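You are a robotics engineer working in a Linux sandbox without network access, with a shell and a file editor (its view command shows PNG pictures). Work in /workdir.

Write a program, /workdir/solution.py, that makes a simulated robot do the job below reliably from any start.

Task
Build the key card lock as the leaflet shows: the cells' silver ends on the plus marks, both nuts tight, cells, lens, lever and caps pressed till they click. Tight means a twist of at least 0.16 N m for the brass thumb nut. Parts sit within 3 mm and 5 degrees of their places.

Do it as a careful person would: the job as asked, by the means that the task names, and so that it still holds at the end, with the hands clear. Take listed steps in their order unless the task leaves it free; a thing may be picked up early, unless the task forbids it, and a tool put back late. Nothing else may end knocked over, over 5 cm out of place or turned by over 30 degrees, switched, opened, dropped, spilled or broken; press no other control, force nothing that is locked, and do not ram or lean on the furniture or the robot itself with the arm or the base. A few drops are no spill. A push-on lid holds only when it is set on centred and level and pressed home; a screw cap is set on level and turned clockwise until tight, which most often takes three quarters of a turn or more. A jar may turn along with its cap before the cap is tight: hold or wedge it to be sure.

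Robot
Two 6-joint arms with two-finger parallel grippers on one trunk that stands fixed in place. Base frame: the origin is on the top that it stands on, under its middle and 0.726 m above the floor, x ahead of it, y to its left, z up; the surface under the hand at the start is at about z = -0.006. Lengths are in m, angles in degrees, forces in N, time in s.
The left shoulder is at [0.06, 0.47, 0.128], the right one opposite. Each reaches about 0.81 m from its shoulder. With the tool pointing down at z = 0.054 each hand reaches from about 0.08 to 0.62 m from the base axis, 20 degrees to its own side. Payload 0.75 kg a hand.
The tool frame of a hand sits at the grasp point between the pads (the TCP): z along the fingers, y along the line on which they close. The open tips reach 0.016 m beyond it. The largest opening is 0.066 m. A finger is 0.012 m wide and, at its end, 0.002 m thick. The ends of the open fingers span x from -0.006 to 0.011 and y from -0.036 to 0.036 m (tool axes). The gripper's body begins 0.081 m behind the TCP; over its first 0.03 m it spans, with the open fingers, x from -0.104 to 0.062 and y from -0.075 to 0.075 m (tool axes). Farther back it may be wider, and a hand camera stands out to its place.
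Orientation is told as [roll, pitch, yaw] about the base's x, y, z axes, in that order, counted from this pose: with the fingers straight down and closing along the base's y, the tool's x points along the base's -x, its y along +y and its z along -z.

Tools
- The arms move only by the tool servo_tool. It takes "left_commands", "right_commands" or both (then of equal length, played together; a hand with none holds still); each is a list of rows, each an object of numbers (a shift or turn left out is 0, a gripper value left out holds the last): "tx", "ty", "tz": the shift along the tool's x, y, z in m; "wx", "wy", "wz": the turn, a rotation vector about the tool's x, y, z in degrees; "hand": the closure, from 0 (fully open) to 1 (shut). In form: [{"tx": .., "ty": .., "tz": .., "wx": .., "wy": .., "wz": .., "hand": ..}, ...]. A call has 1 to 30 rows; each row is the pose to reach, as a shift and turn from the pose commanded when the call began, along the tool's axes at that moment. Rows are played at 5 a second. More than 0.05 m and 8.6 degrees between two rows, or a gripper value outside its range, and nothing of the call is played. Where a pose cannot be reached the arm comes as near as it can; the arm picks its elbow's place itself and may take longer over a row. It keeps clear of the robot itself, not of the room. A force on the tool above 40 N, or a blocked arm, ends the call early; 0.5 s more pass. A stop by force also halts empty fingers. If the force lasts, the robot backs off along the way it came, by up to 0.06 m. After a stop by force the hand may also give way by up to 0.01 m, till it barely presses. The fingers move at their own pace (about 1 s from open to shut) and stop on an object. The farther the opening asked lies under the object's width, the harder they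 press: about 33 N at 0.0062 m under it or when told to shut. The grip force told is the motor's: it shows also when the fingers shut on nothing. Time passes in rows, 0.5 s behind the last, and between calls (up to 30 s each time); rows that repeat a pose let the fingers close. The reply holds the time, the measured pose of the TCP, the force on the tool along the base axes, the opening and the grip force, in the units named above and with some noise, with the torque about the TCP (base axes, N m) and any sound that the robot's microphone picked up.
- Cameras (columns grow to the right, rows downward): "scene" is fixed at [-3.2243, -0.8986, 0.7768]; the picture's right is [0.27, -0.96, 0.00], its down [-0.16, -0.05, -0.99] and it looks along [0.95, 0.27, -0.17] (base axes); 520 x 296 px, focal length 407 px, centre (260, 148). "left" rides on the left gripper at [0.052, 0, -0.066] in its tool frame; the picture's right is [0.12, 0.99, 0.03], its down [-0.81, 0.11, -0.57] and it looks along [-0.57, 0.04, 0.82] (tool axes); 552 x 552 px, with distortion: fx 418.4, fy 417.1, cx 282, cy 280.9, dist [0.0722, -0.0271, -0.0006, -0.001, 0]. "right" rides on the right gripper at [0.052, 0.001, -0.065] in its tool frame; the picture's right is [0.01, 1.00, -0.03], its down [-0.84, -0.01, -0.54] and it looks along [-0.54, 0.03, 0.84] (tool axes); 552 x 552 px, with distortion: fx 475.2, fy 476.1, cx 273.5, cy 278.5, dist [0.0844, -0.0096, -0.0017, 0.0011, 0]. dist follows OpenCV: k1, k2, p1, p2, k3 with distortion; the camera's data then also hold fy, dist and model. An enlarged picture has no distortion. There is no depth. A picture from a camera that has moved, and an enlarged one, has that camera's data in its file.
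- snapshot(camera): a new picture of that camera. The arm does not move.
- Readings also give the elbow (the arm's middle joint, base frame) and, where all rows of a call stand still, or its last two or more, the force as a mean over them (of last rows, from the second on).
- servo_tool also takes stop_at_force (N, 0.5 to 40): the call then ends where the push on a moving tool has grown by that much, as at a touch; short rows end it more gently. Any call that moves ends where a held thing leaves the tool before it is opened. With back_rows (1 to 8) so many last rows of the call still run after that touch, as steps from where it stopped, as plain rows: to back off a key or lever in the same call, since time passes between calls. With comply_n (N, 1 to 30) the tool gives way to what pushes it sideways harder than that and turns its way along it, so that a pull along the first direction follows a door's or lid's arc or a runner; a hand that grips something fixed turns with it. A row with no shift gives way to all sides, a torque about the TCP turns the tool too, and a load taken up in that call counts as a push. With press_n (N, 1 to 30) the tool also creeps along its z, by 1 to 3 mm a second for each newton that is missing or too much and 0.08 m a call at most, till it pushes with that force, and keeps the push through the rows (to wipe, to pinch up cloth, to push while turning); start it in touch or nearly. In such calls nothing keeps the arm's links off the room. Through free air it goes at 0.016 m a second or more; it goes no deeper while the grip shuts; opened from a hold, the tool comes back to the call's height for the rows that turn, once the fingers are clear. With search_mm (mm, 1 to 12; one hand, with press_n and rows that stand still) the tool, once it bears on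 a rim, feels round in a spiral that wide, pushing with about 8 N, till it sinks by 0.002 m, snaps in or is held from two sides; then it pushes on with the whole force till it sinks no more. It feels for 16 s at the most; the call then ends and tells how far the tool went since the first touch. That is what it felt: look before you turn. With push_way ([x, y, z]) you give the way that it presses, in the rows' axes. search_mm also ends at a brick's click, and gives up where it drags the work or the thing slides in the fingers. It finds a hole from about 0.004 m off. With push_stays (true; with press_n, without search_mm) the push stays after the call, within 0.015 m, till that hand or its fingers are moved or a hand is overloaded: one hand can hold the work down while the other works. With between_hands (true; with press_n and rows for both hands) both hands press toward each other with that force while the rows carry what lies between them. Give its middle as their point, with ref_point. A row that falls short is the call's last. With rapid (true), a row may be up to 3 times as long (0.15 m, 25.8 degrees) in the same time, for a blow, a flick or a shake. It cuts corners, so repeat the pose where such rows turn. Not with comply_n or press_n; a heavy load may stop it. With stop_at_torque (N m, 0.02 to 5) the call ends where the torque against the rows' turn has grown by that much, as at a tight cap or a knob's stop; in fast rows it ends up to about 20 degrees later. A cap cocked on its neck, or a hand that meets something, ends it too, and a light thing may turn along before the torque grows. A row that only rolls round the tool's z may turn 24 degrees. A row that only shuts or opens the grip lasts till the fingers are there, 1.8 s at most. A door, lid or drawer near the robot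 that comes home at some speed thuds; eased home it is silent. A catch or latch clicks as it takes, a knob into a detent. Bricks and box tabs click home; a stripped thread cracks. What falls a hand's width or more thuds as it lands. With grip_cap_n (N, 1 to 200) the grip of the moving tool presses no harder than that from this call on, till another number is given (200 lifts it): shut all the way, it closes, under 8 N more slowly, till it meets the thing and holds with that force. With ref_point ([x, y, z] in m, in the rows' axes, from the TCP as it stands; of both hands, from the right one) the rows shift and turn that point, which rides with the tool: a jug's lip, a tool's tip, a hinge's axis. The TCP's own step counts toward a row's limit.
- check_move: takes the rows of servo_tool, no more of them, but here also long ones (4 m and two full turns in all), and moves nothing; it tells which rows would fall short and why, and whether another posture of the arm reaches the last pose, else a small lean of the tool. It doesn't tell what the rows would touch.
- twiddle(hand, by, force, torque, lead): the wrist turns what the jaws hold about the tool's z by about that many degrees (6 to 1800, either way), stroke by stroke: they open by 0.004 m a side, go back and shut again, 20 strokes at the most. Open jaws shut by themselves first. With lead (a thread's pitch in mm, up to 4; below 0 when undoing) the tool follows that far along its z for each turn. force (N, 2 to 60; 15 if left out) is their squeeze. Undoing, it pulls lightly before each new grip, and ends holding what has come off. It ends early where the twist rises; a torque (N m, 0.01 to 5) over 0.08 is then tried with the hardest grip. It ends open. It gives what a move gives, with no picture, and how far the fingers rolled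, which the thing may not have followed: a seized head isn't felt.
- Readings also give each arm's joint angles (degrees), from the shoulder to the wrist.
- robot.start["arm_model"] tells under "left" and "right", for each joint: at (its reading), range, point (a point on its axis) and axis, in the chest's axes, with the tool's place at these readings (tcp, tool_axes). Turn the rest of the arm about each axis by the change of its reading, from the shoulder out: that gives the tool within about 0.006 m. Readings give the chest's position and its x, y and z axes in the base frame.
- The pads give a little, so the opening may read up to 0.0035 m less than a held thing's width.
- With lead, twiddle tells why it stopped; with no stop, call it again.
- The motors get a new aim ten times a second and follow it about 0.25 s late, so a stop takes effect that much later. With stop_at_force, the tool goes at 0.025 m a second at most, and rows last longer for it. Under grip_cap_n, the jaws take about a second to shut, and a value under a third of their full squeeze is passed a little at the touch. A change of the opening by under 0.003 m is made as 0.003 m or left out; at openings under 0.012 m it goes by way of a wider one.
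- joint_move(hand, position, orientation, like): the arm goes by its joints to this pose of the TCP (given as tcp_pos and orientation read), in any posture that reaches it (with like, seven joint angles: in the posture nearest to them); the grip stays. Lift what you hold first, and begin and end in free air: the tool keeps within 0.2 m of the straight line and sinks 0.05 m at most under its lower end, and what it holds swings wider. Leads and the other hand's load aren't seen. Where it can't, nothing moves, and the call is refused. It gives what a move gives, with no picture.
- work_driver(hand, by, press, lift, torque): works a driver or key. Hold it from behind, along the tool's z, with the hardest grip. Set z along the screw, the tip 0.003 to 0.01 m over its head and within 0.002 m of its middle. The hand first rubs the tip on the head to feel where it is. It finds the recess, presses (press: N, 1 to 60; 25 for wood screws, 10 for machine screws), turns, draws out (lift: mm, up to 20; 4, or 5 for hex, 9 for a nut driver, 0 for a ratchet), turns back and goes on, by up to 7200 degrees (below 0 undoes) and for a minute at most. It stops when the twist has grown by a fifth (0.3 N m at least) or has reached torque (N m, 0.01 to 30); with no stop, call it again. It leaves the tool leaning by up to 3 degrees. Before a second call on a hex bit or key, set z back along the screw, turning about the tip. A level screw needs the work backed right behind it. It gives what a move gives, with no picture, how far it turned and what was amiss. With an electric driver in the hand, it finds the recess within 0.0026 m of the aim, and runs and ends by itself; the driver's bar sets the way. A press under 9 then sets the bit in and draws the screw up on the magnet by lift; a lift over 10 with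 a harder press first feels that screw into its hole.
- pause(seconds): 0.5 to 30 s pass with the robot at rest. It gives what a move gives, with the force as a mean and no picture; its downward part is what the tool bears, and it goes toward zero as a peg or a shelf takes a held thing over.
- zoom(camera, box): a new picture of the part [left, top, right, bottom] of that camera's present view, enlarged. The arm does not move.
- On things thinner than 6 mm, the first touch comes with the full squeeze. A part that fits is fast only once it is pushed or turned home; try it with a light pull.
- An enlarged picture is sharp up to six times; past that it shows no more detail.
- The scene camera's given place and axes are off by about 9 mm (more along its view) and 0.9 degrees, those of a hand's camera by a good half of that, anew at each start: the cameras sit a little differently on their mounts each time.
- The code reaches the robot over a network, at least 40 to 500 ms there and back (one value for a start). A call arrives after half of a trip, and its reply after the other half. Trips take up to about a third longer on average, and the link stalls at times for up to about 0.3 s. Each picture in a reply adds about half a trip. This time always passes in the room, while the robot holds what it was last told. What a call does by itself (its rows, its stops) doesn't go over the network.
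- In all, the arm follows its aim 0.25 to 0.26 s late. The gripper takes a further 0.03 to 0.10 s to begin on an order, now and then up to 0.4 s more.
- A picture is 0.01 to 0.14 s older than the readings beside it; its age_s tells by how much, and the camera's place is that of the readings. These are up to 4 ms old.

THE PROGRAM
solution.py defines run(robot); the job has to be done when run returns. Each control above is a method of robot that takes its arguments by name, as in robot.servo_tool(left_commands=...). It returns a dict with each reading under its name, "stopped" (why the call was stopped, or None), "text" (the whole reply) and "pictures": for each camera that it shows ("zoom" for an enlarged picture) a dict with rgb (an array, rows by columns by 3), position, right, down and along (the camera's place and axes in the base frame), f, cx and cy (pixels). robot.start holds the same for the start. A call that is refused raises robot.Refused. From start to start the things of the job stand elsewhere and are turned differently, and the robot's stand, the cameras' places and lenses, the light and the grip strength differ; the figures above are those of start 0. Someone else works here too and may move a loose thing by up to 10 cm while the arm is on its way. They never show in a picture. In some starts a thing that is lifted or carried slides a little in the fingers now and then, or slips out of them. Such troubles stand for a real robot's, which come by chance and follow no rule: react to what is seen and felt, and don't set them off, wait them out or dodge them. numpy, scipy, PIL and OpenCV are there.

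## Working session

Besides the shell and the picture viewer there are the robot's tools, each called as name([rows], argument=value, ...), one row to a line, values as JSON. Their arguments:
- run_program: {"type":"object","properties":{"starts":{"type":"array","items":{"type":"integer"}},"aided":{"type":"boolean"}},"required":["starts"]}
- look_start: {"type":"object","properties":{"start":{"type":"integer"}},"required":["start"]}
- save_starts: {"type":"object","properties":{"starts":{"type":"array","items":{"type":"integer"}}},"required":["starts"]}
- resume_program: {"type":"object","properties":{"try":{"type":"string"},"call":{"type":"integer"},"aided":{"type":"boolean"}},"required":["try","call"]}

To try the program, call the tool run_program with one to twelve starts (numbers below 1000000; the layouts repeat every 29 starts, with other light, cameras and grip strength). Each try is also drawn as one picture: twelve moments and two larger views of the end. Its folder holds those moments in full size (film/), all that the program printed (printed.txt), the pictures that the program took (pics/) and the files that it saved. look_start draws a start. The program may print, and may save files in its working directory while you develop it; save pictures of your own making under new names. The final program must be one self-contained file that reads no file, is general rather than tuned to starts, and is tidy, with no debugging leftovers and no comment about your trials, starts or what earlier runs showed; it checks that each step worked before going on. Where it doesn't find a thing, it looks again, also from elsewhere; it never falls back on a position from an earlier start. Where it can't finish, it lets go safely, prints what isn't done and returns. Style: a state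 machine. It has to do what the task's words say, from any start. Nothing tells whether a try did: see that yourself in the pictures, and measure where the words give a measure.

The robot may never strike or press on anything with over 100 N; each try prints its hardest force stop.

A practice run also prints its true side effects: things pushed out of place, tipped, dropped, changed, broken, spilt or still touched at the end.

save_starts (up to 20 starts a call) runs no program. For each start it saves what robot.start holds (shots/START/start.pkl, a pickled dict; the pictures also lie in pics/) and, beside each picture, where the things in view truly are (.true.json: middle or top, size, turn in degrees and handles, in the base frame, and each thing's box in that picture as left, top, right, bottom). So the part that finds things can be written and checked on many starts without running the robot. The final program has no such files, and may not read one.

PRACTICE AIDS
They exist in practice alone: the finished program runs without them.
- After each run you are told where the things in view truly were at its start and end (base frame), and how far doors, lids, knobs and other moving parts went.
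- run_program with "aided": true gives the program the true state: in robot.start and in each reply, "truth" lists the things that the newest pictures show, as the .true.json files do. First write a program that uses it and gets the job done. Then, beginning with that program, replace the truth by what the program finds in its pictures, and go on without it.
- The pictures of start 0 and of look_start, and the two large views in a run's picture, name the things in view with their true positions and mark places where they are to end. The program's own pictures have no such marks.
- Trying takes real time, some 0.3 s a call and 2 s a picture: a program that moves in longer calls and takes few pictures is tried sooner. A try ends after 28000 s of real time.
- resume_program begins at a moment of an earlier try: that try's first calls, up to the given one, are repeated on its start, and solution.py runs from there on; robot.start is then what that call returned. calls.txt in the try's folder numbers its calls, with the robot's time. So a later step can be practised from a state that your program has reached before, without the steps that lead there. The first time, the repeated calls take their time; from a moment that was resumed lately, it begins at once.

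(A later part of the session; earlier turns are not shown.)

```bash
cd /workdir/src; cat 70_plan.py 55_kit.py
```

```text
# ---------------------------------------------------------------- planning

HOVER = 55.0
NO_POINTS = np.zeros((0, 3))


@dataclass
class Hold:
    """How a grip is taken at one place: what it costs, the part's pose, and how far the fingers open there."""
    cost: float = np.inf
    T: np.ndarray = None
    gap: float = 0.0


@dataclass
class Move:
    """One carry of a thing, either to its seat or to another place on the table."""
    cost: float = np.inf
    arm: Arm = None
    grip: Grip = None
    source: Hold = None
    target: Hold = None
    thing: Thing = None
    seat: Seat = None


def excess(value, limit, scale):
    return (max(value - limit, 0) / scale) ** 2


def posture_cost(arm, T):
    """How awkward a pose of the tool is for the arm."""
    q = arm.solve(T)
    if q is None:
        return np.inf
    q = q - DEG * arm.errors[:6]
    if np.any(q < JOINT_RANGE[0] + 4 * DEG) or np.any(q > JOINT_RANGE[1] - 4 * DEG):
        return np.inf
    _, _, elbow, twist, wrist, roll = np.abs(q) / DEG
    shunned = sum(25 * np.exp(-excess(norm(q - other), 0, 15 * DEG)) for other in arm.shunned)
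    return (excess(45, elbow, 10) + excess(elbow, 150, 8) + excess(twist, 60, 20) + excess(35, wrist, 8)
            + excess(roll, 152, 6) + shunned)


def room_cost(scene, arm, q, gap, without=None, margin=0.0):
    """How cramped the arm is at these readings."""
    balls = arm.balls(q, gap)
    balls[:, 3] += margin + 6 * (balls[:, 3] > 10)
    above = (balls[:, 2] - balls[:, 3]).min() - scene.table
    room = scene.clearance(balls, without, 5)
    return excess(5, room, 2) + excess(1, room, 0.35) + excess(0, above, 1) + excess(7, arm.own_room(q, gap), 1)


def strain(scene, arm, T, gap):
    """How awkward and cramped a pose of the tool is."""
    q = arm.joints_for(T)
    return np.inf if q is None else posture_cost(arm, T) + room_cost(scene, arm, q, gap)


class Station:
    """A thing at one pose, and the best way to take each grip on it there."""

    def __init__(self, scene, thing, T, seat=None):
        self.scene, self.thing, self.seat = scene, thing, seat
        self.poses = [T @ likeness for likeness in thing.kind.likenesses()]
        self.postures, self.hold = functools.cache(self.postures), functools.cache(self.hold)

    def tips(self, grip):
        return grip.tipped is not None and self.poses[0][2, 2] > 0.9

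    def postures(self, arm, grip):
        found, height = [(np.inf, None)], self.seat.depth + 30 if self.seat else HOVER
        for T in self.poses:
            T = T @ grip.tipped if self.tips(grip) else T
            tool = T @ grip.T
            lean = np.pi - tilt_of(tool)
            if lean < 58 * DEG and (grip.fits or not self.seat):
                found.append(((lean / (10 * DEG)) ** 1.5 + 8 * abs(tool[2, 1]) + posture_cost(arm, tool)
                              + 0.3 * posture_cost(arm, shift(z=height) @ tool), T))
        return sorted(found, key=first)

    def room(self, arm, grip, T):
        """The best opening of the fingers for a grip at one pose."""
        q, best = arm.joints_for(T @ grip.T), Hold()
        for side, cost in ((3.5, 0), (2, 1)) if self.seat else ((7, 0), (4.5, 1.5), (2.5, 5)):
            if q is not None and cost < best.cost:
                gap = min(grip.width + 2 * side, WIDEST)
                cost += room_cost(self.scene, arm, q, gap, self.thing)
                best = Hold(cost, T, gap) if cost < best.cost else best
        above = arm.backed(T @ grip.T, HOVER)
        sight = as_balls(np.linspace(apply(T @ grip.T, PAD), (above @ arm.mount)[:3, 3], 12)[1:])
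        best.cost += 6 * (self.scene.clearance(sight, self.thing, 2) < 2)
        if (q := arm.joints_for(above)) is not None:
            best.cost += room_cost(self.scene, arm, q, 60, self.thing, 4)
        return best

    def hold(self, arm, grip):
        best = Hold()
        for cost, T in self.postures(arm, grip):
            if cost < best.cost:
                hold = self.room(arm, grip, T)
                hold.cost += cost
                best = min(best, hold, key=price)
        return best


def best_move(arms, source, target, bound=np.inf):
    """The cheapest way from one station to another, if there is one below the bound."""
    best = Move(bound)
    for grip, arm in itertools.product(source.thing.grips, arms):
        if (not source.tips(grip) and grip.cost + source.postures(arm, grip)[0][0] < best.cost
                and grip.cost + source.postures(arm, grip)[0][0] + target.postures(arm, grip)[0][0] < best.cost):
            holds = source.hold(arm, grip), target.hold(arm, grip)
            cost = grip.cost + holds[0].cost + holds[1].cost
            best = min(best, Move(cost, arm, grip, *holds, source.thing, target.seat), key=price)
    return best if best.arm else Move()


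def free_places(scene, arms, thing, rest):
    """Stations on the table where the thing could be put down with room all round, and that an arm reaches well."""
    grid = np.array([(x, y, scene.table + 12) for x in range(70, 481, 20) for y in range(-440, 441, 20)])
    room = np.minimum(scene.room(grid, 110, thing), scene.inland(grid))
    left, right = (np.abs(norm(grid[:, :2] - arm.shoulder[:2], axis=1) - 350) for arm in arms)
    for far in (np.maximum(left, right), *((left, right) if thing.place[1] > 0 else (right, left))):
        worth = room - np.square(np.maximum(far - 100, 0) / 14)
        for _ in range(2):
            point = grid[np.argmax(worth)]
            worth[norm(grid - point, axis=1) < 90] = -np.inf
            for yaw in thing.kind.yaws(45 * DEG) if rest[2, 2] > 0.9 else np.arange(0, TURN, 45 * DEG):
                T = pose(rot(Z * yaw), (*point[:2], scene.table)) @ rest
                if scene.clearance(as_balls(apply(T, thing.kind.shape.core)), thing) > 15:
                    yield Station(scene, thing, T)


def plan_move(scene, arms, thing, seat, detour_cost):
    """The next carry that gets the thing to its seat: straight there, or first to a place for another grip."""

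    def via(source, layers, bound):
        if not layers:
            return best_move(arms, source, target, bound)
        best = Move()
        for stop in layers[0]:
            move = best_move(arms, source, stop, bound - detour_cost * len(layers))
            if move.arm:
                move.cost += detour_cost + via(stop, layers[1:], bound - move.cost - detour_cost).cost
                best = min(best, move, key=price)
                bound = min(bound, best.cost - 1.5)
        return best

    kind, layers = thing.kind, []
    start, target = Station(scene, thing, thing.T), Station(scene, thing, scene.lock @ seat.T, seat)
    chosen = via(start, layers, np.inf)
    rests = [rest for rest in kind.rests if rest is kind.rests[0] or rest[2, :3] @ thing.T[2, :3] > 0.8]
    if kind.odd_grips and kind.axis[2]:
        rests += [kind.lying(angle) for angle in (np.pi / 2, np.pi) if tilt_of(thing.T) > angle - 40 * DEG]
    for rest in rests:
        if chosen.cost > detour_cost * (len(layers) + 1):
            layers.insert(0, list(free_places(scene, arms, thing, rest)))
            chosen = min(chosen, via(start, layers, chosen.cost), key=price)
    return chosen


def raised(arm, q, height):
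    """Readings that put the tool higher up, and nearer to the shoulder where it must be."""
    T = arm.true_pose(q)
    inward = unit((arm.shoulder - T[:3, 3]) * (1, 1, 0))
    for pull in (0, 40, -40, 90, -90, 160):
        there = shift(*pull * inward + height * Z) @ T
        if posture_cost(arm, there) < 12 and (found := arm.joints_for(there)) is not None:
            return found
    return tucked(q)


def tucked(q):
    """Readings with the hand drawn in high above the table, on the same side and with the same roll."""
    return np.r_[q[0], np.array([-20, 105, 0, 95]) * DEG, q[5]]


def passing_room(scene, arm, q, load):
    """How far the arm and its load (points of the tool) keep from everything at these readings."""
    balls = np.r_[arm.balls(q, arm.gap), as_balls(apply(arm.true_pose(q), load))]
    above = (balls[:, 2] - balls[:, 3]).min() - scene.table
    return min(scene.clearance(balls, None, 25), above, arm.own_room(q, arm.gap) + 10)


def way_between(a, b):
    """Readings after a and up to b, so close together that nothing fits between them."""
    return np.linspace(a, b, 3 + int(norm((b - a) * (500, 500, 400, 250, 250, 180)) / 25))[1:]


def may_hurry(scene, arm, q):
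    """Whether the way to q is clear even if the shoulder, which bears most, falls behind the other joints."""
    path = way_between(arm.q, q)
    behind = np.minimum(arm.q[1] - path[:, 1], 2 * (path[:, 1] - q[1]))
    behind = np.minimum(behind, 3 * DEG * (arm.loads(arm.q)[1] - 6))
    return all(passing_room(scene, arm, here + lag * SHOULDER, NO_POINTS) > 12
               for here, lag in zip(path, behind) if lag > 0)


def plan_route(scene, arm, q, load):
    """The room to spare, and readings to pass, on a way to q that keeps the arm and its load clear of things."""

    def routes():
        yield []
        for height in (50, 110, 190):
            ends = [raised(arm, end, height) for end in (arm.q, q)]
            yield from (ends[:1], ends[1:], ends)
            yield [ends[0], tucked(arm.q), tucked(q), ends[1]]
            yield [ends[0], *(np.r_[-arm.side * 20 * DEG, tucked(end)[1:]] for end in (arm.q, q)), ends[1]]

    start, end = (passing_room(scene, arm, here, load) - 2 for here in (arm.q, q))
    best = -np.inf, []
    for route in routes():
        path = np.vstack([way_between(a, b) for a, b in itertools.pairwise([arm.q, *route, q])])
        spare = np.inf
        for k, here in enumerate(path):
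            needed = min(18, start + 2 * k, end + 2 * (len(path) - k - 2))
            spare = min(spare, passing_room(scene, arm, here, load) - needed)
            if spare < best[0]:
                break
        best = max(best, (spare, [*route, q]), key=first)
        if spare > 0:
            break
    note("   route", len(best[1]) - 1, best[0])
    return best


# ---------------------------------------------------------------- parts and seats

ALL_ROUND, HALF_ROUND, ACROSS_Y, ACROSS_X = range(0, 360, 15), range(0, 180, 15), (0, 180), (90, 270)
LEANS = (0, 10, -10, 20, -20, 30, -30)
STEEP, FROM_BELOW = (40, -40, 50, -50), (70, -70, 90, -90, 110, -110, 130, -130, 140, -140, 160, -160, 180)


@dataclass(eq=False)
class Grip:
    """The tool's pose in a part's frame, the width it holds, how awkward it is, whether it serves at a seat,
    and how the part is tipped when it is stood on its foot with this grip."""
    T: np.ndarray
    width: float
    cost: float
    fits: bool
    tipped: np.ndarray = None


@dataclass(eq=False)
class Kind:
    """A kind of part. Its colour is given against the table's, and it looks the same when turned by the period.
    The odd grips serve when it has tumbled."""
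    name: str
    shape: Shape
    colour: tuple
    clarity: float
    grips: list
    period: float = TURN
    rests: tuple = (np.eye(4),)
    axis: tuple = (0, 0, 1)
    patch: np.ndarray = None
    scattered: bool = True
    odd_grips: list = field(default_factory=list)
    reversible: bool = False

    def yaws(self, pitch):
        """Turns about the vertical that make a difference."""
        return np.arange(0, self.period or TURN * (self.axis[2] == 0) or pitch, pitch)

    def likenesses(self):
        """The turns that leave the part as it is."""
        return [turn(np.multiply(self.axis, a)) for a in np.arange(0, TURN - 1e-6, self.period or 15 * DEG)]

    def lying(self, angle):
        """How it rests when it is tipped over by this angle."""
        T = turn(Y * angle) @ shift(z=-self.shape.middle[2])
        return shift(z=-apply(T, self.shape.points)[:, 2].min()) @ T

    def nearest(self, T, other):
        """The likeness of the pose T that is turned most like the other pose."""
        angle = rotvec(inv(T) @ other) @ self.axis
        return T @ turn(np.multiply(self.axis, angle - wrap(angle, self.period) if self.period else angle))


@dataclass(eq=False)
class Seat:
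    """Where a part belongs in the lock, how far above that it first meets the seat, and what holds it there."""
    kind: Kind
    T: np.ndarray
    depth: float
    host: "Seat" = None
    fastening: str = ""
    found: np.ndarray = None
    fastened: bool = False
    done: bool = False


def squeezed(held, grip):
    """A part's pose in the tool's frame, once the shutting fingers have pushed it to their middle."""
    x, y, z = apply(held @ grip.T, PAD)
    return shift(y=-y) @ held


def make_kit(k):
    """The kinds of part of a kit that is k times the nominal size."""

    def grips(centre, width, yaws, leans=LEANS, rolls=(0,), cost=0.0, fits=True):
        return [Grip(tool_pose(k * np.array(centre), yaw * DEG, 0, roll * DEG) @ turn(Y * lean * DEG)
                     @ shift(*-PAD - 1.73 * abs(np.sin(2 * lean * DEG)) * Z), k * width, cost, fits)
                for lean in leans for yaw in yaws for roll in rolls]

    def odd(high, low, width, yaws=(0,), from_below=None):
        return (grips(high * Z, width, yaws, STEEP, fits=False)
                + grips(low * Z, width, from_below or yaws, FROM_BELOW, fits=False))

    def endwise(height, yaws=(0,), aside=0.0):
        """Grips on the two ends of a part that lies on its side."""
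        return [grip for yaw in yaws for roll in (90, -90) for x in (-3, 0, 3)
                for grip in grips(rot(Z * yaw * DEG) @ (x, -aside * np.sign(roll), height / 2), height, [yaw], [0], [roll],
                                  4 + abs(x), False)]

    def cap(name, radius, bore, height, colour, clarity):
        return Kind(name, cap_shape(radius, bore, height), colour, clarity, grips(7 * Z, 2 * radius, [0]), 0,
                    patch=k * (height * Z + 6.5 * np.array([X, Y, 0 * X, -X, -Y])),
                    odd_grips=odd(7.5, 4.5, 2 * radius) + endwise(height, aside=bore))

    def ring(name, radius, bore, height, colour, clarity):
        return Kind(name, ring_shape(radius, bore, height), colour, clarity, grips(7 * Z, 2 * radius, [0]), 0,
                    odd_grips=odd(7.5, 4.5, 2 * radius) + endwise(height, aside=bore + 1), reversible=True)

    def righting(way, yaw, height, lift):
        """A grip on the lying lever's hub, with one finger beside the bar."""
        T = tool_pose(k * height * Z, (90 - way * 65) * DEG, 60 * DEG) @ turn(Z * yaw) @ shift(*-PAD)
        return Grip(T, k * 27.8, 0, False, shift(z=lift) @ turn(-Y * way * 17 * DEG, -13.5 * way * k * X))

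    along_bar = [grip for y, cost in ((-28, 0), (-60, 5), (-92, 12)) for width, rolls in ((20, [0]), (12.8, (90, -90)))
                 for grip in grips((0, y, 25.4), width, ACROSS_X, LEANS, rolls, cost, False)]
    on_side = [shift(z=13.9 * k) @ turn(X * 2.1 * DEG) @ turn(Y * way * np.pi / 2) @ shift(z=-18 * k) for way in (-1, 1)]
    kinds = [
        Kind("cell", cell_shape(), (0.8, -0.6, -0.35), 0.52,
             grips(0 * Z, 13.9, ACROSS_Y) + grips(0 * Z, 50.3, ACROSS_X, [0], cost=8)
             + [grip for x in (-14, 14) for grip in grips(x * X, 13.9, ACROSS_Y, (0, 25, -25), cost=5, fits=False)],
             0, (shift(z=6.95 * k),), (1, 0, 0), k * np.linspace(-21 * X, -13 * X, 5),
             odd_grips=grips(0 * Z, 13.9, ACROSS_Y, STEEP, fits=False)),
        Kind("hub", hub_shape(), (0.38, -0.72, -0.42), 0.68, grips(13 * Z, 24.8, ALL_ROUND),
             odd_grips=odd(13, 9, 24.8, ALL_ROUND, [yaw for yaw in ALL_ROUND if abs(wrap(yaw, 180)) < 50])
             + endwise(17.8, ALL_ROUND, 6)),
        Kind("motor", motor_shape(), (0.16, -0.14, 0.3), 0.6,
             grips((0, -9, 13), 19.7, ACROSS_X) + grips((0, -1, 12), 39.7, ACROSS_Y, cost=4),
             odd_grips=odd(11, 9, 41, ACROSS_Y) + grips((0, -9, 11), 19.7, ACROSS_X, STEEP, fits=False)),
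        Kind("board", board_shape(), (-0.46, -0.55, -0.57), 0.65, grips(9.5 * Z, 20, ALL_ROUND),
             odd_grips=odd(5, 2, 44, ACROSS_Y)),
        ring("spring ring", 19.9, 12.85, 10.9, (-0.16, 0.32, -0.3), 0.7),
        ring("coil", 15.9, 10.35, 10.5, (0.69, -0.52, -0.58), 0.72),
        Kind("key cylinder", Shape().tube(8.5, 0.5, 22.7).rect(-0.8, 0.8, -4.2, 4.2, 23), (0.33, -0.65, -0.33), 0.65,
             grips(16 * Z, 17, HALF_ROUND), np.pi,
             odd_grips=odd(14, 10, 17, HALF_ROUND) + endwise(22.7, HALF_ROUND, 1)),
        Kind("holder", Shape().tube(22, 0, 22, 6.5).tube(7, 0, 4, edges=""), (0.36, -0.39, -0.17), 0.7, [], 0),
        Kind("spindle", spindle_shape(), (0.16, -0.12, 0.0), 0.6, grips(42 * Z, 8, [0]), np.pi / 2, (),
             odd_grips=grips(40 * Z, 8, [0], STEEP) + odd(27, 27, 8) + endwise(54, range(0, 90, 15), 3),
             scattered=False, reversible=True),
        Kind("cover", cover_shape(), (0.35, -0.55, -0.15), 0.65, grips(17 * Z, 60, ACROSS_Y), scattered=False),
        Kind("nut", nut_shape(), (0.4, -0.73, -0.37), 0.73, grips(8 * Z, 23.8, [0]), 0,
             odd_grips=odd(9.5, 7, 23.8) + endwise(14, aside=5)),
        Kind("lever", lever_shape(), (0.3, -0.5, -0.1), 0.6,
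             grips(22 * Z, 27.8, (258, 270, 282)) + grips(22 * Z, 27.8, (78, 90, 102), cost=4)
             + along_bar + [righting(way, *how) for way in (-1, 1) for how in ((0, 5.2, 0.5), (np.pi, 3.8, 3.5))],
             rests=(np.eye(4), *on_side)),
        cap("keyhole cap", 12, 9, 12, (0.15, -0.11, -0.05), 0.56),
        cap("lens", 21, 16, 13, (0.18, -0.12, -1.2), 0.65),
        cap("lever cap", 14, 11.1, 12, (0.47, -0.24, -0.56), 0.66),
    ]
    for kind in kinds:
        kind.shape = kind.shape.scaled(k)
    return {kind.name: kind for kind in kinds}


def make_seats(kit, k, bay_turns):
    """The seats in the leaflet's order."""

    def seat(name, x, z, depth, host=None, fastening="", y=0.0, yaw=0.0):
        return Seat(kit[name], pose(rot(Z * yaw), k * np.array([x, y, z])), k * depth, host, fastening)

    hub, board, cover = seat("hub", HUB_X, 0, 5.9), seat("board", BOARD_X, 3.7, 5.5), seat("cover", 0, -3, 32)
    spindle = seat("spindle", HUB_X, 2, 16, hub)
    lever = seat("lever", HUB_X, 26.5, 29.5, spindle, "click")
    return [*(seat("cell", x, 9.3, 9, None, "click", y, yaw) for (x, y), yaw in zip(BAYS, bay_turns)),
            hub, seat("motor", MOTOR_X, 0, 6), board,
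            seat("spring ring", HUB_X, 5.9, 12, hub), seat("coil", BOARD_X, 5.3, 13.4, board),
            seat("key cylinder", KEY_X, 0, 7.8), spindle, cover,
            seat("nut", -STUD_X, 26.5, 12, None, "thread"), seat("nut", STUD_X, 26.5, 12, None, "thread"),
            lever, seat("keyhole cap", KEY_X, 26.5, 5, cover, "click"), seat("lens", BOARD_X, 26.5, 5, cover, "click"),
            seat("lever cap", HUB_X, 60.5, 5, lever, "click")]
```

```bash
cd /workdir/src; cat 65_scene.py
```

```text
# ---------------------------------------------------------------- the scene

GLARE = np.array([0.15, -0.1])
PLAUSIBLE = 0.42


@dataclass(eq=False)
class Thing:
    """Something loose, with a merit and a pose for each kind that it may be. Perched, it may lie anyhow."""
    T: np.ndarray
    kind: Kind = None
    guesses: dict = field(default_factory=dict)
    examined: bool = False
    perched: bool = False

    @property
    def place(self):
        return self.T[:3, 3]

    @property
    def grips(self):
        return self.kind.grips + self.kind.odd_grips * self.perched

    @property
    def score(self):
        return self.guesses[self.kind][0]

    @property
    def sure(self):
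        others = [score for kind, (score, _) in self.guesses.items() if kind is not self.kind]
        return self.score > max(others, default=0.46) + 0.14

    @property
    def weight(self):
        return (self.score - 0.35) * np.sqrt(len(self.kind.shape.points))

    def displaces(self, other, eye):
        """Whether the other thing lies inside this one, or is doubtful and hidden behind it."""
        back, shape = inv(self.T), self.kind.shape
        core = apply(back @ other.T, other.kind.shape.core)
        return (norm(self.place - other.place) < 9 or (shape.distance(core) < 0).mean() > 0.12
                or not other.sure and shape.hides(core, apply(back, eye), 3).mean() > 0.5)


class Scene:
    """What is known of the table and of everything on it."""

    def __init__(self, lock, scale, bay_turns):
        self.lock, self.scale = lock, scale
        self.table = lock[2, 3] + TABLE_Z * scale
        self.body = lock_shape(bay_turns).scaled(scale)
        self.kit = make_kit(scale)
        self.seats = make_seats(self.kit, scale, bay_turns)
        self.fixtures = [(stand_shape(), np.eye(4)), (walls_shape(), lock)]
        self.cartons, self.things = [], []

    def assembly(self, without=None):
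        """The lock and the parts in it, as (shape, pose) pairs."""
        return [(self.body, self.lock)] + [(seat.kind.shape, self.lock @ seat.found)
                                           for seat in self.seats if seat.found is not None and seat is not without]

    def built(self, without=None):
        """The same as one shape in the lock's frame."""
        whole = Shape()
        for shape, T in self.assembly(without):
            whole.join(shape, inv(self.lock) @ T)
        return whole

    def solids(self, without=None):
        loose = [(thing.kind.shape, thing.T) for thing in self.things if thing is not without]
        return self.fixtures + self.cartons + self.assembly() + loose

    def near(self, points, reach, without=None):
        """The solids that may lie within reach of the points, each with the points in its frame and a mask of them."""
        for shape, T in self.solids(without):
            local, (low, high) = apply(inv(T), points), shape.bounds
            close = np.maximum(low - local, local - high).max(1) < reach
            if close.any():
                yield shape, T, local, close

    def clearance(self, balls, without=None, enough=40.0):
        """How far the balls keep from everything but the table."""
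        least = enough
        for shape, _, local, close in self.near(balls[:, :3], balls[:, 3] + enough, without):
            least = min(least, (shape.distance(local[close]) - balls[close, 3]).min())
        return least

    def room(self, points, reach, without=None):
        """How far each point is from the nearest solid, up to the reach."""
        room = np.full(len(points), float(reach))
        for shape, _, local, close in self.near(points, reach, without):
            room[close] = np.minimum(room[close], shape.distance(local[close]))
        return room

    def inland(self, points):
        """How far within the table's edges the points are."""
        local = apply(inv(self.lock), points)[..., :2]
        return np.minimum(local - TABLE_EDGES[0], TABLE_EDGES[1] - local).min(-1)

    def screens(self, view, point, reach, without=None):
        """The solids that may hide something within reach of the point."""
        return [found[:2] for found in self.near(np.linspace(point, view.camera[:3, 3], 20), reach, without)]

    # Recognising things.

    def off_colour(self, view, kind, T):
        """A penalty for a colour that neither is the kind's nor comes from glare on it."""
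        a = np.linspace(0, TURN, 60)
        around = T[:3, 3] + np.c_[np.cos(a), np.sin(a), 0 * a] * np.tile([35, 50, 70], 20)[:, None]
        table = view.colours(around[view.sees(around)])
        if len(table) < 4 or kind.name == "cell" and self.reversed(view, T):
            return 0.4
        blue = table[:, 1] - table[:, 0]
        own = view.colours(apply(T, kind.shape.core if kind.patch is None else kind.patch))
        colour = np.median(own, 0) - np.median(table[blue >= np.median(blue)], 0)
        hue, seen = kind.colour[:2] - GLARE, np.maximum(colour[:2], -0.8) - GLARE
        strength = np.clip(seen @ hue / (hue @ hue + 1e-6), 0.45, 1.3)
        brighter = colour[2] - kind.colour[2]
        blemish = 0 if kind.patch is None else own[2, 2] - own[:, 2].mean()
        misses = (norm(seen - strength * hue) / (0.06 + 0.1 * norm(hue)), brighter / (0.5 if brighter > 0 else 0.3),
                  blemish / 0.12)
        return min(0.02 * norm(misses) ** 2, 0.35)

    def reversed(self, view, T):
        """Whether a cell at this pose has its silver end where the orange one should be."""
        orange = self.kit["cell"].patch
        ends = [np.median(view.colours(apply(T, end)), 0) for end in (orange, -orange)]
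        return (ends[0] - ends[1]) @ (1, -1, 0) < 0

    def merit(self, view, kind, score, T, screens):
        """How likely it is that a part is there, from its edges' score, its colour and how much of it is in sight."""
        in_sight = view.sees(apply(T, kind.shape.core), screens).mean()
        return 0.3 + (score + 0.35 - kind.clarity - self.off_colour(view, kind, T)) * in_sight ** 2

    def judge(self, view, point, kinds, earlier=()):
        """The merit and pose of each kind, as it would lie over this point of the table or as guessed earlier."""
        screens, sigma, guesses = self.screens(view, point, 25), spread(5, 1.5, 0.5, 10), {}
        for kind in kinds:
            yaws = kind.yaws((8 if kind.name == "lever" else 15) * DEG)
            poses = [pose(rot(Z * yaw), (*point[:2], self.table)) @ rest for yaw in yaws for rest in kind.rests]
            reach = (10 + kind.shape.bounds[1][:2].max()) * view.focal[0] / norm(point - view.camera[:3, 3])
            found = view.find(kind.shape, poses, reach, sigma, keep=min(6, 2 * len(poses)))
            if kind in earlier:
                found.append(view.track(kind.shape, earlier[kind][1], level(earlier[kind][1]), sigma, screens, 30))
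            if max(map(first, found)) < kind.clarity - 0.4:
                continue
            _, T = max(((self.merit(view, kind, score, T, screens), T) for score, T in found), key=first)
            turns = [turn(Z * yaw, T[:3, 3]) @ T for yaw in (yaws if T[2, 2] > 0.9 else [0])]
            starts = [T] + sorted(turns[1:], key=lambda T: view.agreement(kind.shape, T))[-2:]
            tried = [view.track(kind.shape, T, level(T), sigma, screens) for T in starts]
            guesses[kind] = max(((self.merit(view, kind, score, T, screens), T) for score, T in tried), key=first)
        return {kind: guess for kind, guess in guesses.items() if guess[0] > PLAUSIBLE}

    def spots(self, view):
        """Places on the table where the picture has edges of all directions that nothing known accounts for."""
        cell = 6
        pixels = np.dstack(np.meshgrid(*(np.arange(cell // 2, size, cell) for size in (view.width, view.height))))
        rays, eye = view.rays(pixels) @ view.camera[:3, :3].T, view.camera[:3, 3]
        points = eye + rays * (self.table + 6 - eye[2]) / np.minimum(rays[..., 2:], -0.05)
        free = (self.inland(points) > 0) & (norm(points - eye, axis=-1) < min(520, 2.1 * (eye[2] - self.table)))
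        free[free] = view.sees(points[free] - 5 * Z, self.solids(), grow=5)
        blur = 8 * view.focal[0] / (eye[2] - self.table) / cell
        corner = view.corners(free, blur)
        peak = (corner == cv2.dilate(corner, np.ones((int(3 * blur) | 1,) * 2))) & (corner > 0.03) & free
        return points[peak][np.argsort(-corner[peak])][:14]

    def wanted(self):
        """The kinds of the things that should lie on the table, each as often as it is there."""
        return [seat.kind for seat in self.seats if seat.found is None] + [self.kit["holder"]]

    def certain(self, thing):
        """Whether the thing is sure, and there are no more such things than there should be."""
        alike = sum(other.sure for other in self.things if other.kind is thing.kind)
        return thing.sure and alike <= self.wanted().count(thing.kind)

    def scan(self, view, focus=None, wary=False):
        """Brings the loose things up to date with a picture. The thing in focus is judged afresh;
        if wary, nothing is taken for certain."""
        kinds = [kind for kind in dict.fromkeys(self.wanted()) if kind.scattered]
        for thing in list(self.things):
            if thing.kind.scattered and not thing.perched and thing in self.things:
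                self.revisit(view, thing, kinds, thing is focus, wary)
        for point in self.spots(view):
            apart = all(norm((thing.place - point)[:2]) > 16 for thing in self.things)
            if apart and view.sees(point[None], self.solids(), grow=6)[0]:
                self.add(view, Thing(shift(*point), None, self.judge(view, point, kinds)))
        self.name_things()
        self.find_spindle(view)

    def revisit(self, view, thing, kinds, afresh, wary):
        """Judges a thing again if it is doubtful, and forgets it if it is gone."""
        if not afresh:
            shape, screens = thing.kind.shape, self.screens(view, thing.place, 40, thing)
            if (norm(thing.place - view.camera[:3, 3]) > 480 or not view.sees(apply(thing.T, shape.corners)).all()
                    or view.sees(apply(thing.T, shape.core), screens).mean() < 0.95):
                return
            score, _ = view.track(shape, thing.T, level(thing.T), spread(3, 1, 0.5, 5), screens, 8)
            afresh = score < thing.kind.clarity - 0.3
            if self.certain(thing) and not (afresh or wary):
                return
        self.things.remove(thing)
        guesses = self.judge(view, self.anchor(thing), kinds, thing.guesses)
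        to_beat = thing.score if thing.kind in guesses else min(thing.score, 0.58)
        if afresh or any(score > to_beat for score, _ in guesses.values()):
            thing.guesses = guesses
        self.add(view, thing)

    def refine_neighbours(self, view, focus):
        """Notes more exactly where the things next to the one in focus lie."""
        for thing in self.things:
            if thing is not focus and thing.kind.scattered and norm(thing.place - focus.place) < 60:
                shape, screens = thing.kind.shape, self.screens(view, thing.place, 40, thing)
                score, T = view.track(shape, thing.T, level(thing.T), spread(4, 1.5, 0.5, 5), screens, 40)
                if score > thing.kind.clarity - 0.2 and view.sees(apply(T, shape.core), screens).mean() > 0.5:
                    thing.T, thing.guesses[thing.kind] = T, (thing.score, T)

    @staticmethod
    def anchor(thing):
        return apply(thing.T, 18 * Z * (thing.kind.name == "lever"))

    def add(self, view, thing):
        """Notes a thing, unless it is of no kind or a likelier one takes up its room."""
        if not thing.guesses:
            return
        thing.kind = max(thing.guesses, key=lambda kind: thing.guesses[kind][0])
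        thing.T = thing.guesses[thing.kind][1]
        rivals = [other for other in self.things if other.kind.scattered and thing.displaces(other, view.camera[:3, 3])]
        if all(thing.weight > other.weight for other in rivals):
            self.things = [other for other in self.things if other not in rivals] + [thing]

    def name_things(self):
        """Shares the wanted kinds out among the things, so that they fit best."""
        wanted = self.wanted()
        gain = np.array([[thing.guesses[kind][0] - PLAUSIBLE if kind in thing.guesses else 0 for kind in wanted]
                         for thing in self.things]).reshape(-1, len(wanted))
        for row, column in zip(*linear_sum_assignment(gain, maximize=True)):
            if gain[row, column] > 0:
                thing = self.things[row]
                thing.kind, thing.T = wanted[column], thing.guesses[wanted[column]][1]

    def named(self, name):
        return sorted((thing for thing in self.things if thing.kind.name == name), key=lambda thing: -thing.score)

    def expect(self, kind, T, perched=False):
        self.things.append(Thing(T, kind, {kind: (0.7, T)}, True, perched))

    def put(self, kind, score, T):
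        """Notes where the only thing of its kind is."""
        thing = next(iter(self.named(kind.name)), None)
        if thing is None:
            self.things.append(thing := Thing(T, kind))
        thing.T, thing.guesses = T, {kind: (score, T)}

    def find_spindle(self, view):
        """Looks for the spindle in its holder; once it is known to be there, only from close by."""
        kind, holders = self.kit["spindle"], self.named("holder")
        if kind.scattered or kind not in self.wanted():
            return
        self.things = [thing for thing in self.things if thing.kind is not kind or thing.perched
                       or any(norm(holder.place - thing.place) < 12 for holder in holders)]
        for holder in holders:
            T, known = shift(*holder.place + 4 * self.scale * Z), self.named("spindle")
            far = norm(holder.place - view.camera[:3, 3])
            if view.sees(apply(T, kind.shape.corners)).all() and (
                    not known or far < 250 and norm(holder.place - known[0].place) < 12):
                screens, sigma = [(holder.kind.shape, holder.T)], spread(0.7, 1, 1.5, 10)
                tried = [view.track(kind.shape, T @ turn(Z * a * DEG), T, sigma, screens) for a in range(0, 90, 15)]
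                score, T = max(tried, key=first)
                if score > 0.35:
                    self.put(kind, score + 0.1, T)

    def find_cover(self, views, near, reach):
        """Looks for the cover within reach pixels of a pose, lying either way round."""
        kind, screens, found = self.kit["cover"], self.assembly()[:1], []
        poses = [pose(rot(Z * (yaw_of(near) + a * DEG)), (*near[:2, 3], self.table)) for a in range(-39, 40, 3)]
        for view in views:
            for _, rough in view.find(kind.shape, poses, reach, spread(20, 2, 0.5, 5), cell=8, keep=5):
                for T in (rough, rough @ turn(Z * np.pi)):
                    score, T = view.track(kind.shape, T, T, spread(3, 1, 0.4, 2), screens)
                    found.append((self.merit(view, kind, score, T, screens), T))
        score, T = max(found, key=first)
        note("cover", np.array(sorted(map(first, found))))
        if score > PLAUSIBLE:
            self.put(kind, score, T)

    def find_leaflet(self, views):
        """Notes the leaflet, which stands behind the lock, at the size and pose that the views agree on best."""
        poses = [self.lock @ pose(rot(Z * a * DEG), (0, 225, TABLE_Z * self.scale + 2)) for a in range(-27, 28, 3)]
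        points, found = apply(poses[9], leaflet_shape().points), []
        views = sorted(views, key=lambda view: -view.sees(points).sum())[:6]
        for view in views[:3]:
            rough = [view.find(leaflet_shape().scaled(size), poses, 130, spread(30, 3, 1, 5), cell=8, keep=2)[0]
                     for size in (0.98, 1.03, 1.08)]
            T = max(rough, key=first)[1]
            T = pose(rot(Z * yaw_of(T)), (*T[:2, 3], poses[0][2, 3]))
            for size in np.arange(0.94, 1.13, 0.015):
                shape = leaflet_shape().scaled(size)
                _, fitted = view.find(shape, [T], 24, spread(15, 0.5, 0.3, 3), keep=1)[0]
                found.append((np.mean([other.agreement(shape, fitted) for other in views[:4]]), shape, fitted))
        note("leaflet", max(found, key=first)[0], max(found, key=first)[2][:3, 3])
        self.fixtures[2:] = [max(found, key=first)[1:]]

    def find_cartons(self, views):
        """Boxes round the wide places that look brown, in all views, both on the table and at a carton's height."""
        cell, top = 4, self.table + 58
        x, y = np.arange(-680, 680, cell), np.arange(-100, 460, cell)
        mask = np.ones((len(y), len(x)), np.uint8)
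        for z in (self.table + 4, top):
            points = apply(self.lock, np.stack(np.meshgrid(x, y, [z - self.lock[2, 3]]), -1).reshape(-1, 3))
            seen, brown = np.zeros((2, len(points)))
            for view in views:
                shown = view.sees(points, self.fixtures)
                red, blue, bright = view.colours(points[shown]).T
                seen[shown] += 1
                brown[shown] += red - blue > (np.where(bright > 5.2, 0.2, 0.38) if z == top else 0.03)
            mask &= (brown > (0.7 if z == top else 0.55) * seen - (z < top) * 0.1).reshape(mask.shape)
        mask = cv2.morphologyEx(mask, cv2.MORPH_CLOSE, np.ones((3, 3))) & (self.inland(points) > -8).reshape(mask.shape)
        mask = cv2.morphologyEx(mask, cv2.MORPH_OPEN, cv2.getStructuringElement(cv2.MORPH_ELLIPSE, (19, 19)))
        self.cartons = []
        for outline in cv2.findContours(mask, cv2.RETR_EXTERNAL, cv2.CHAIN_APPROX_SIMPLE)[0]:
            (u, v), sides, angle = cv2.minAreaRect(outline)
            a, b = np.array(sides) * cell / 2 + 2
            T = pose(rot(Z * angle * DEG), (x[0] + cell * u, y[0] + cell * v, top - self.lock[2, 3]))
            self.cartons.append((Shape().box(-a, a, -b, b, -58, 8), self.lock @ T))
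```

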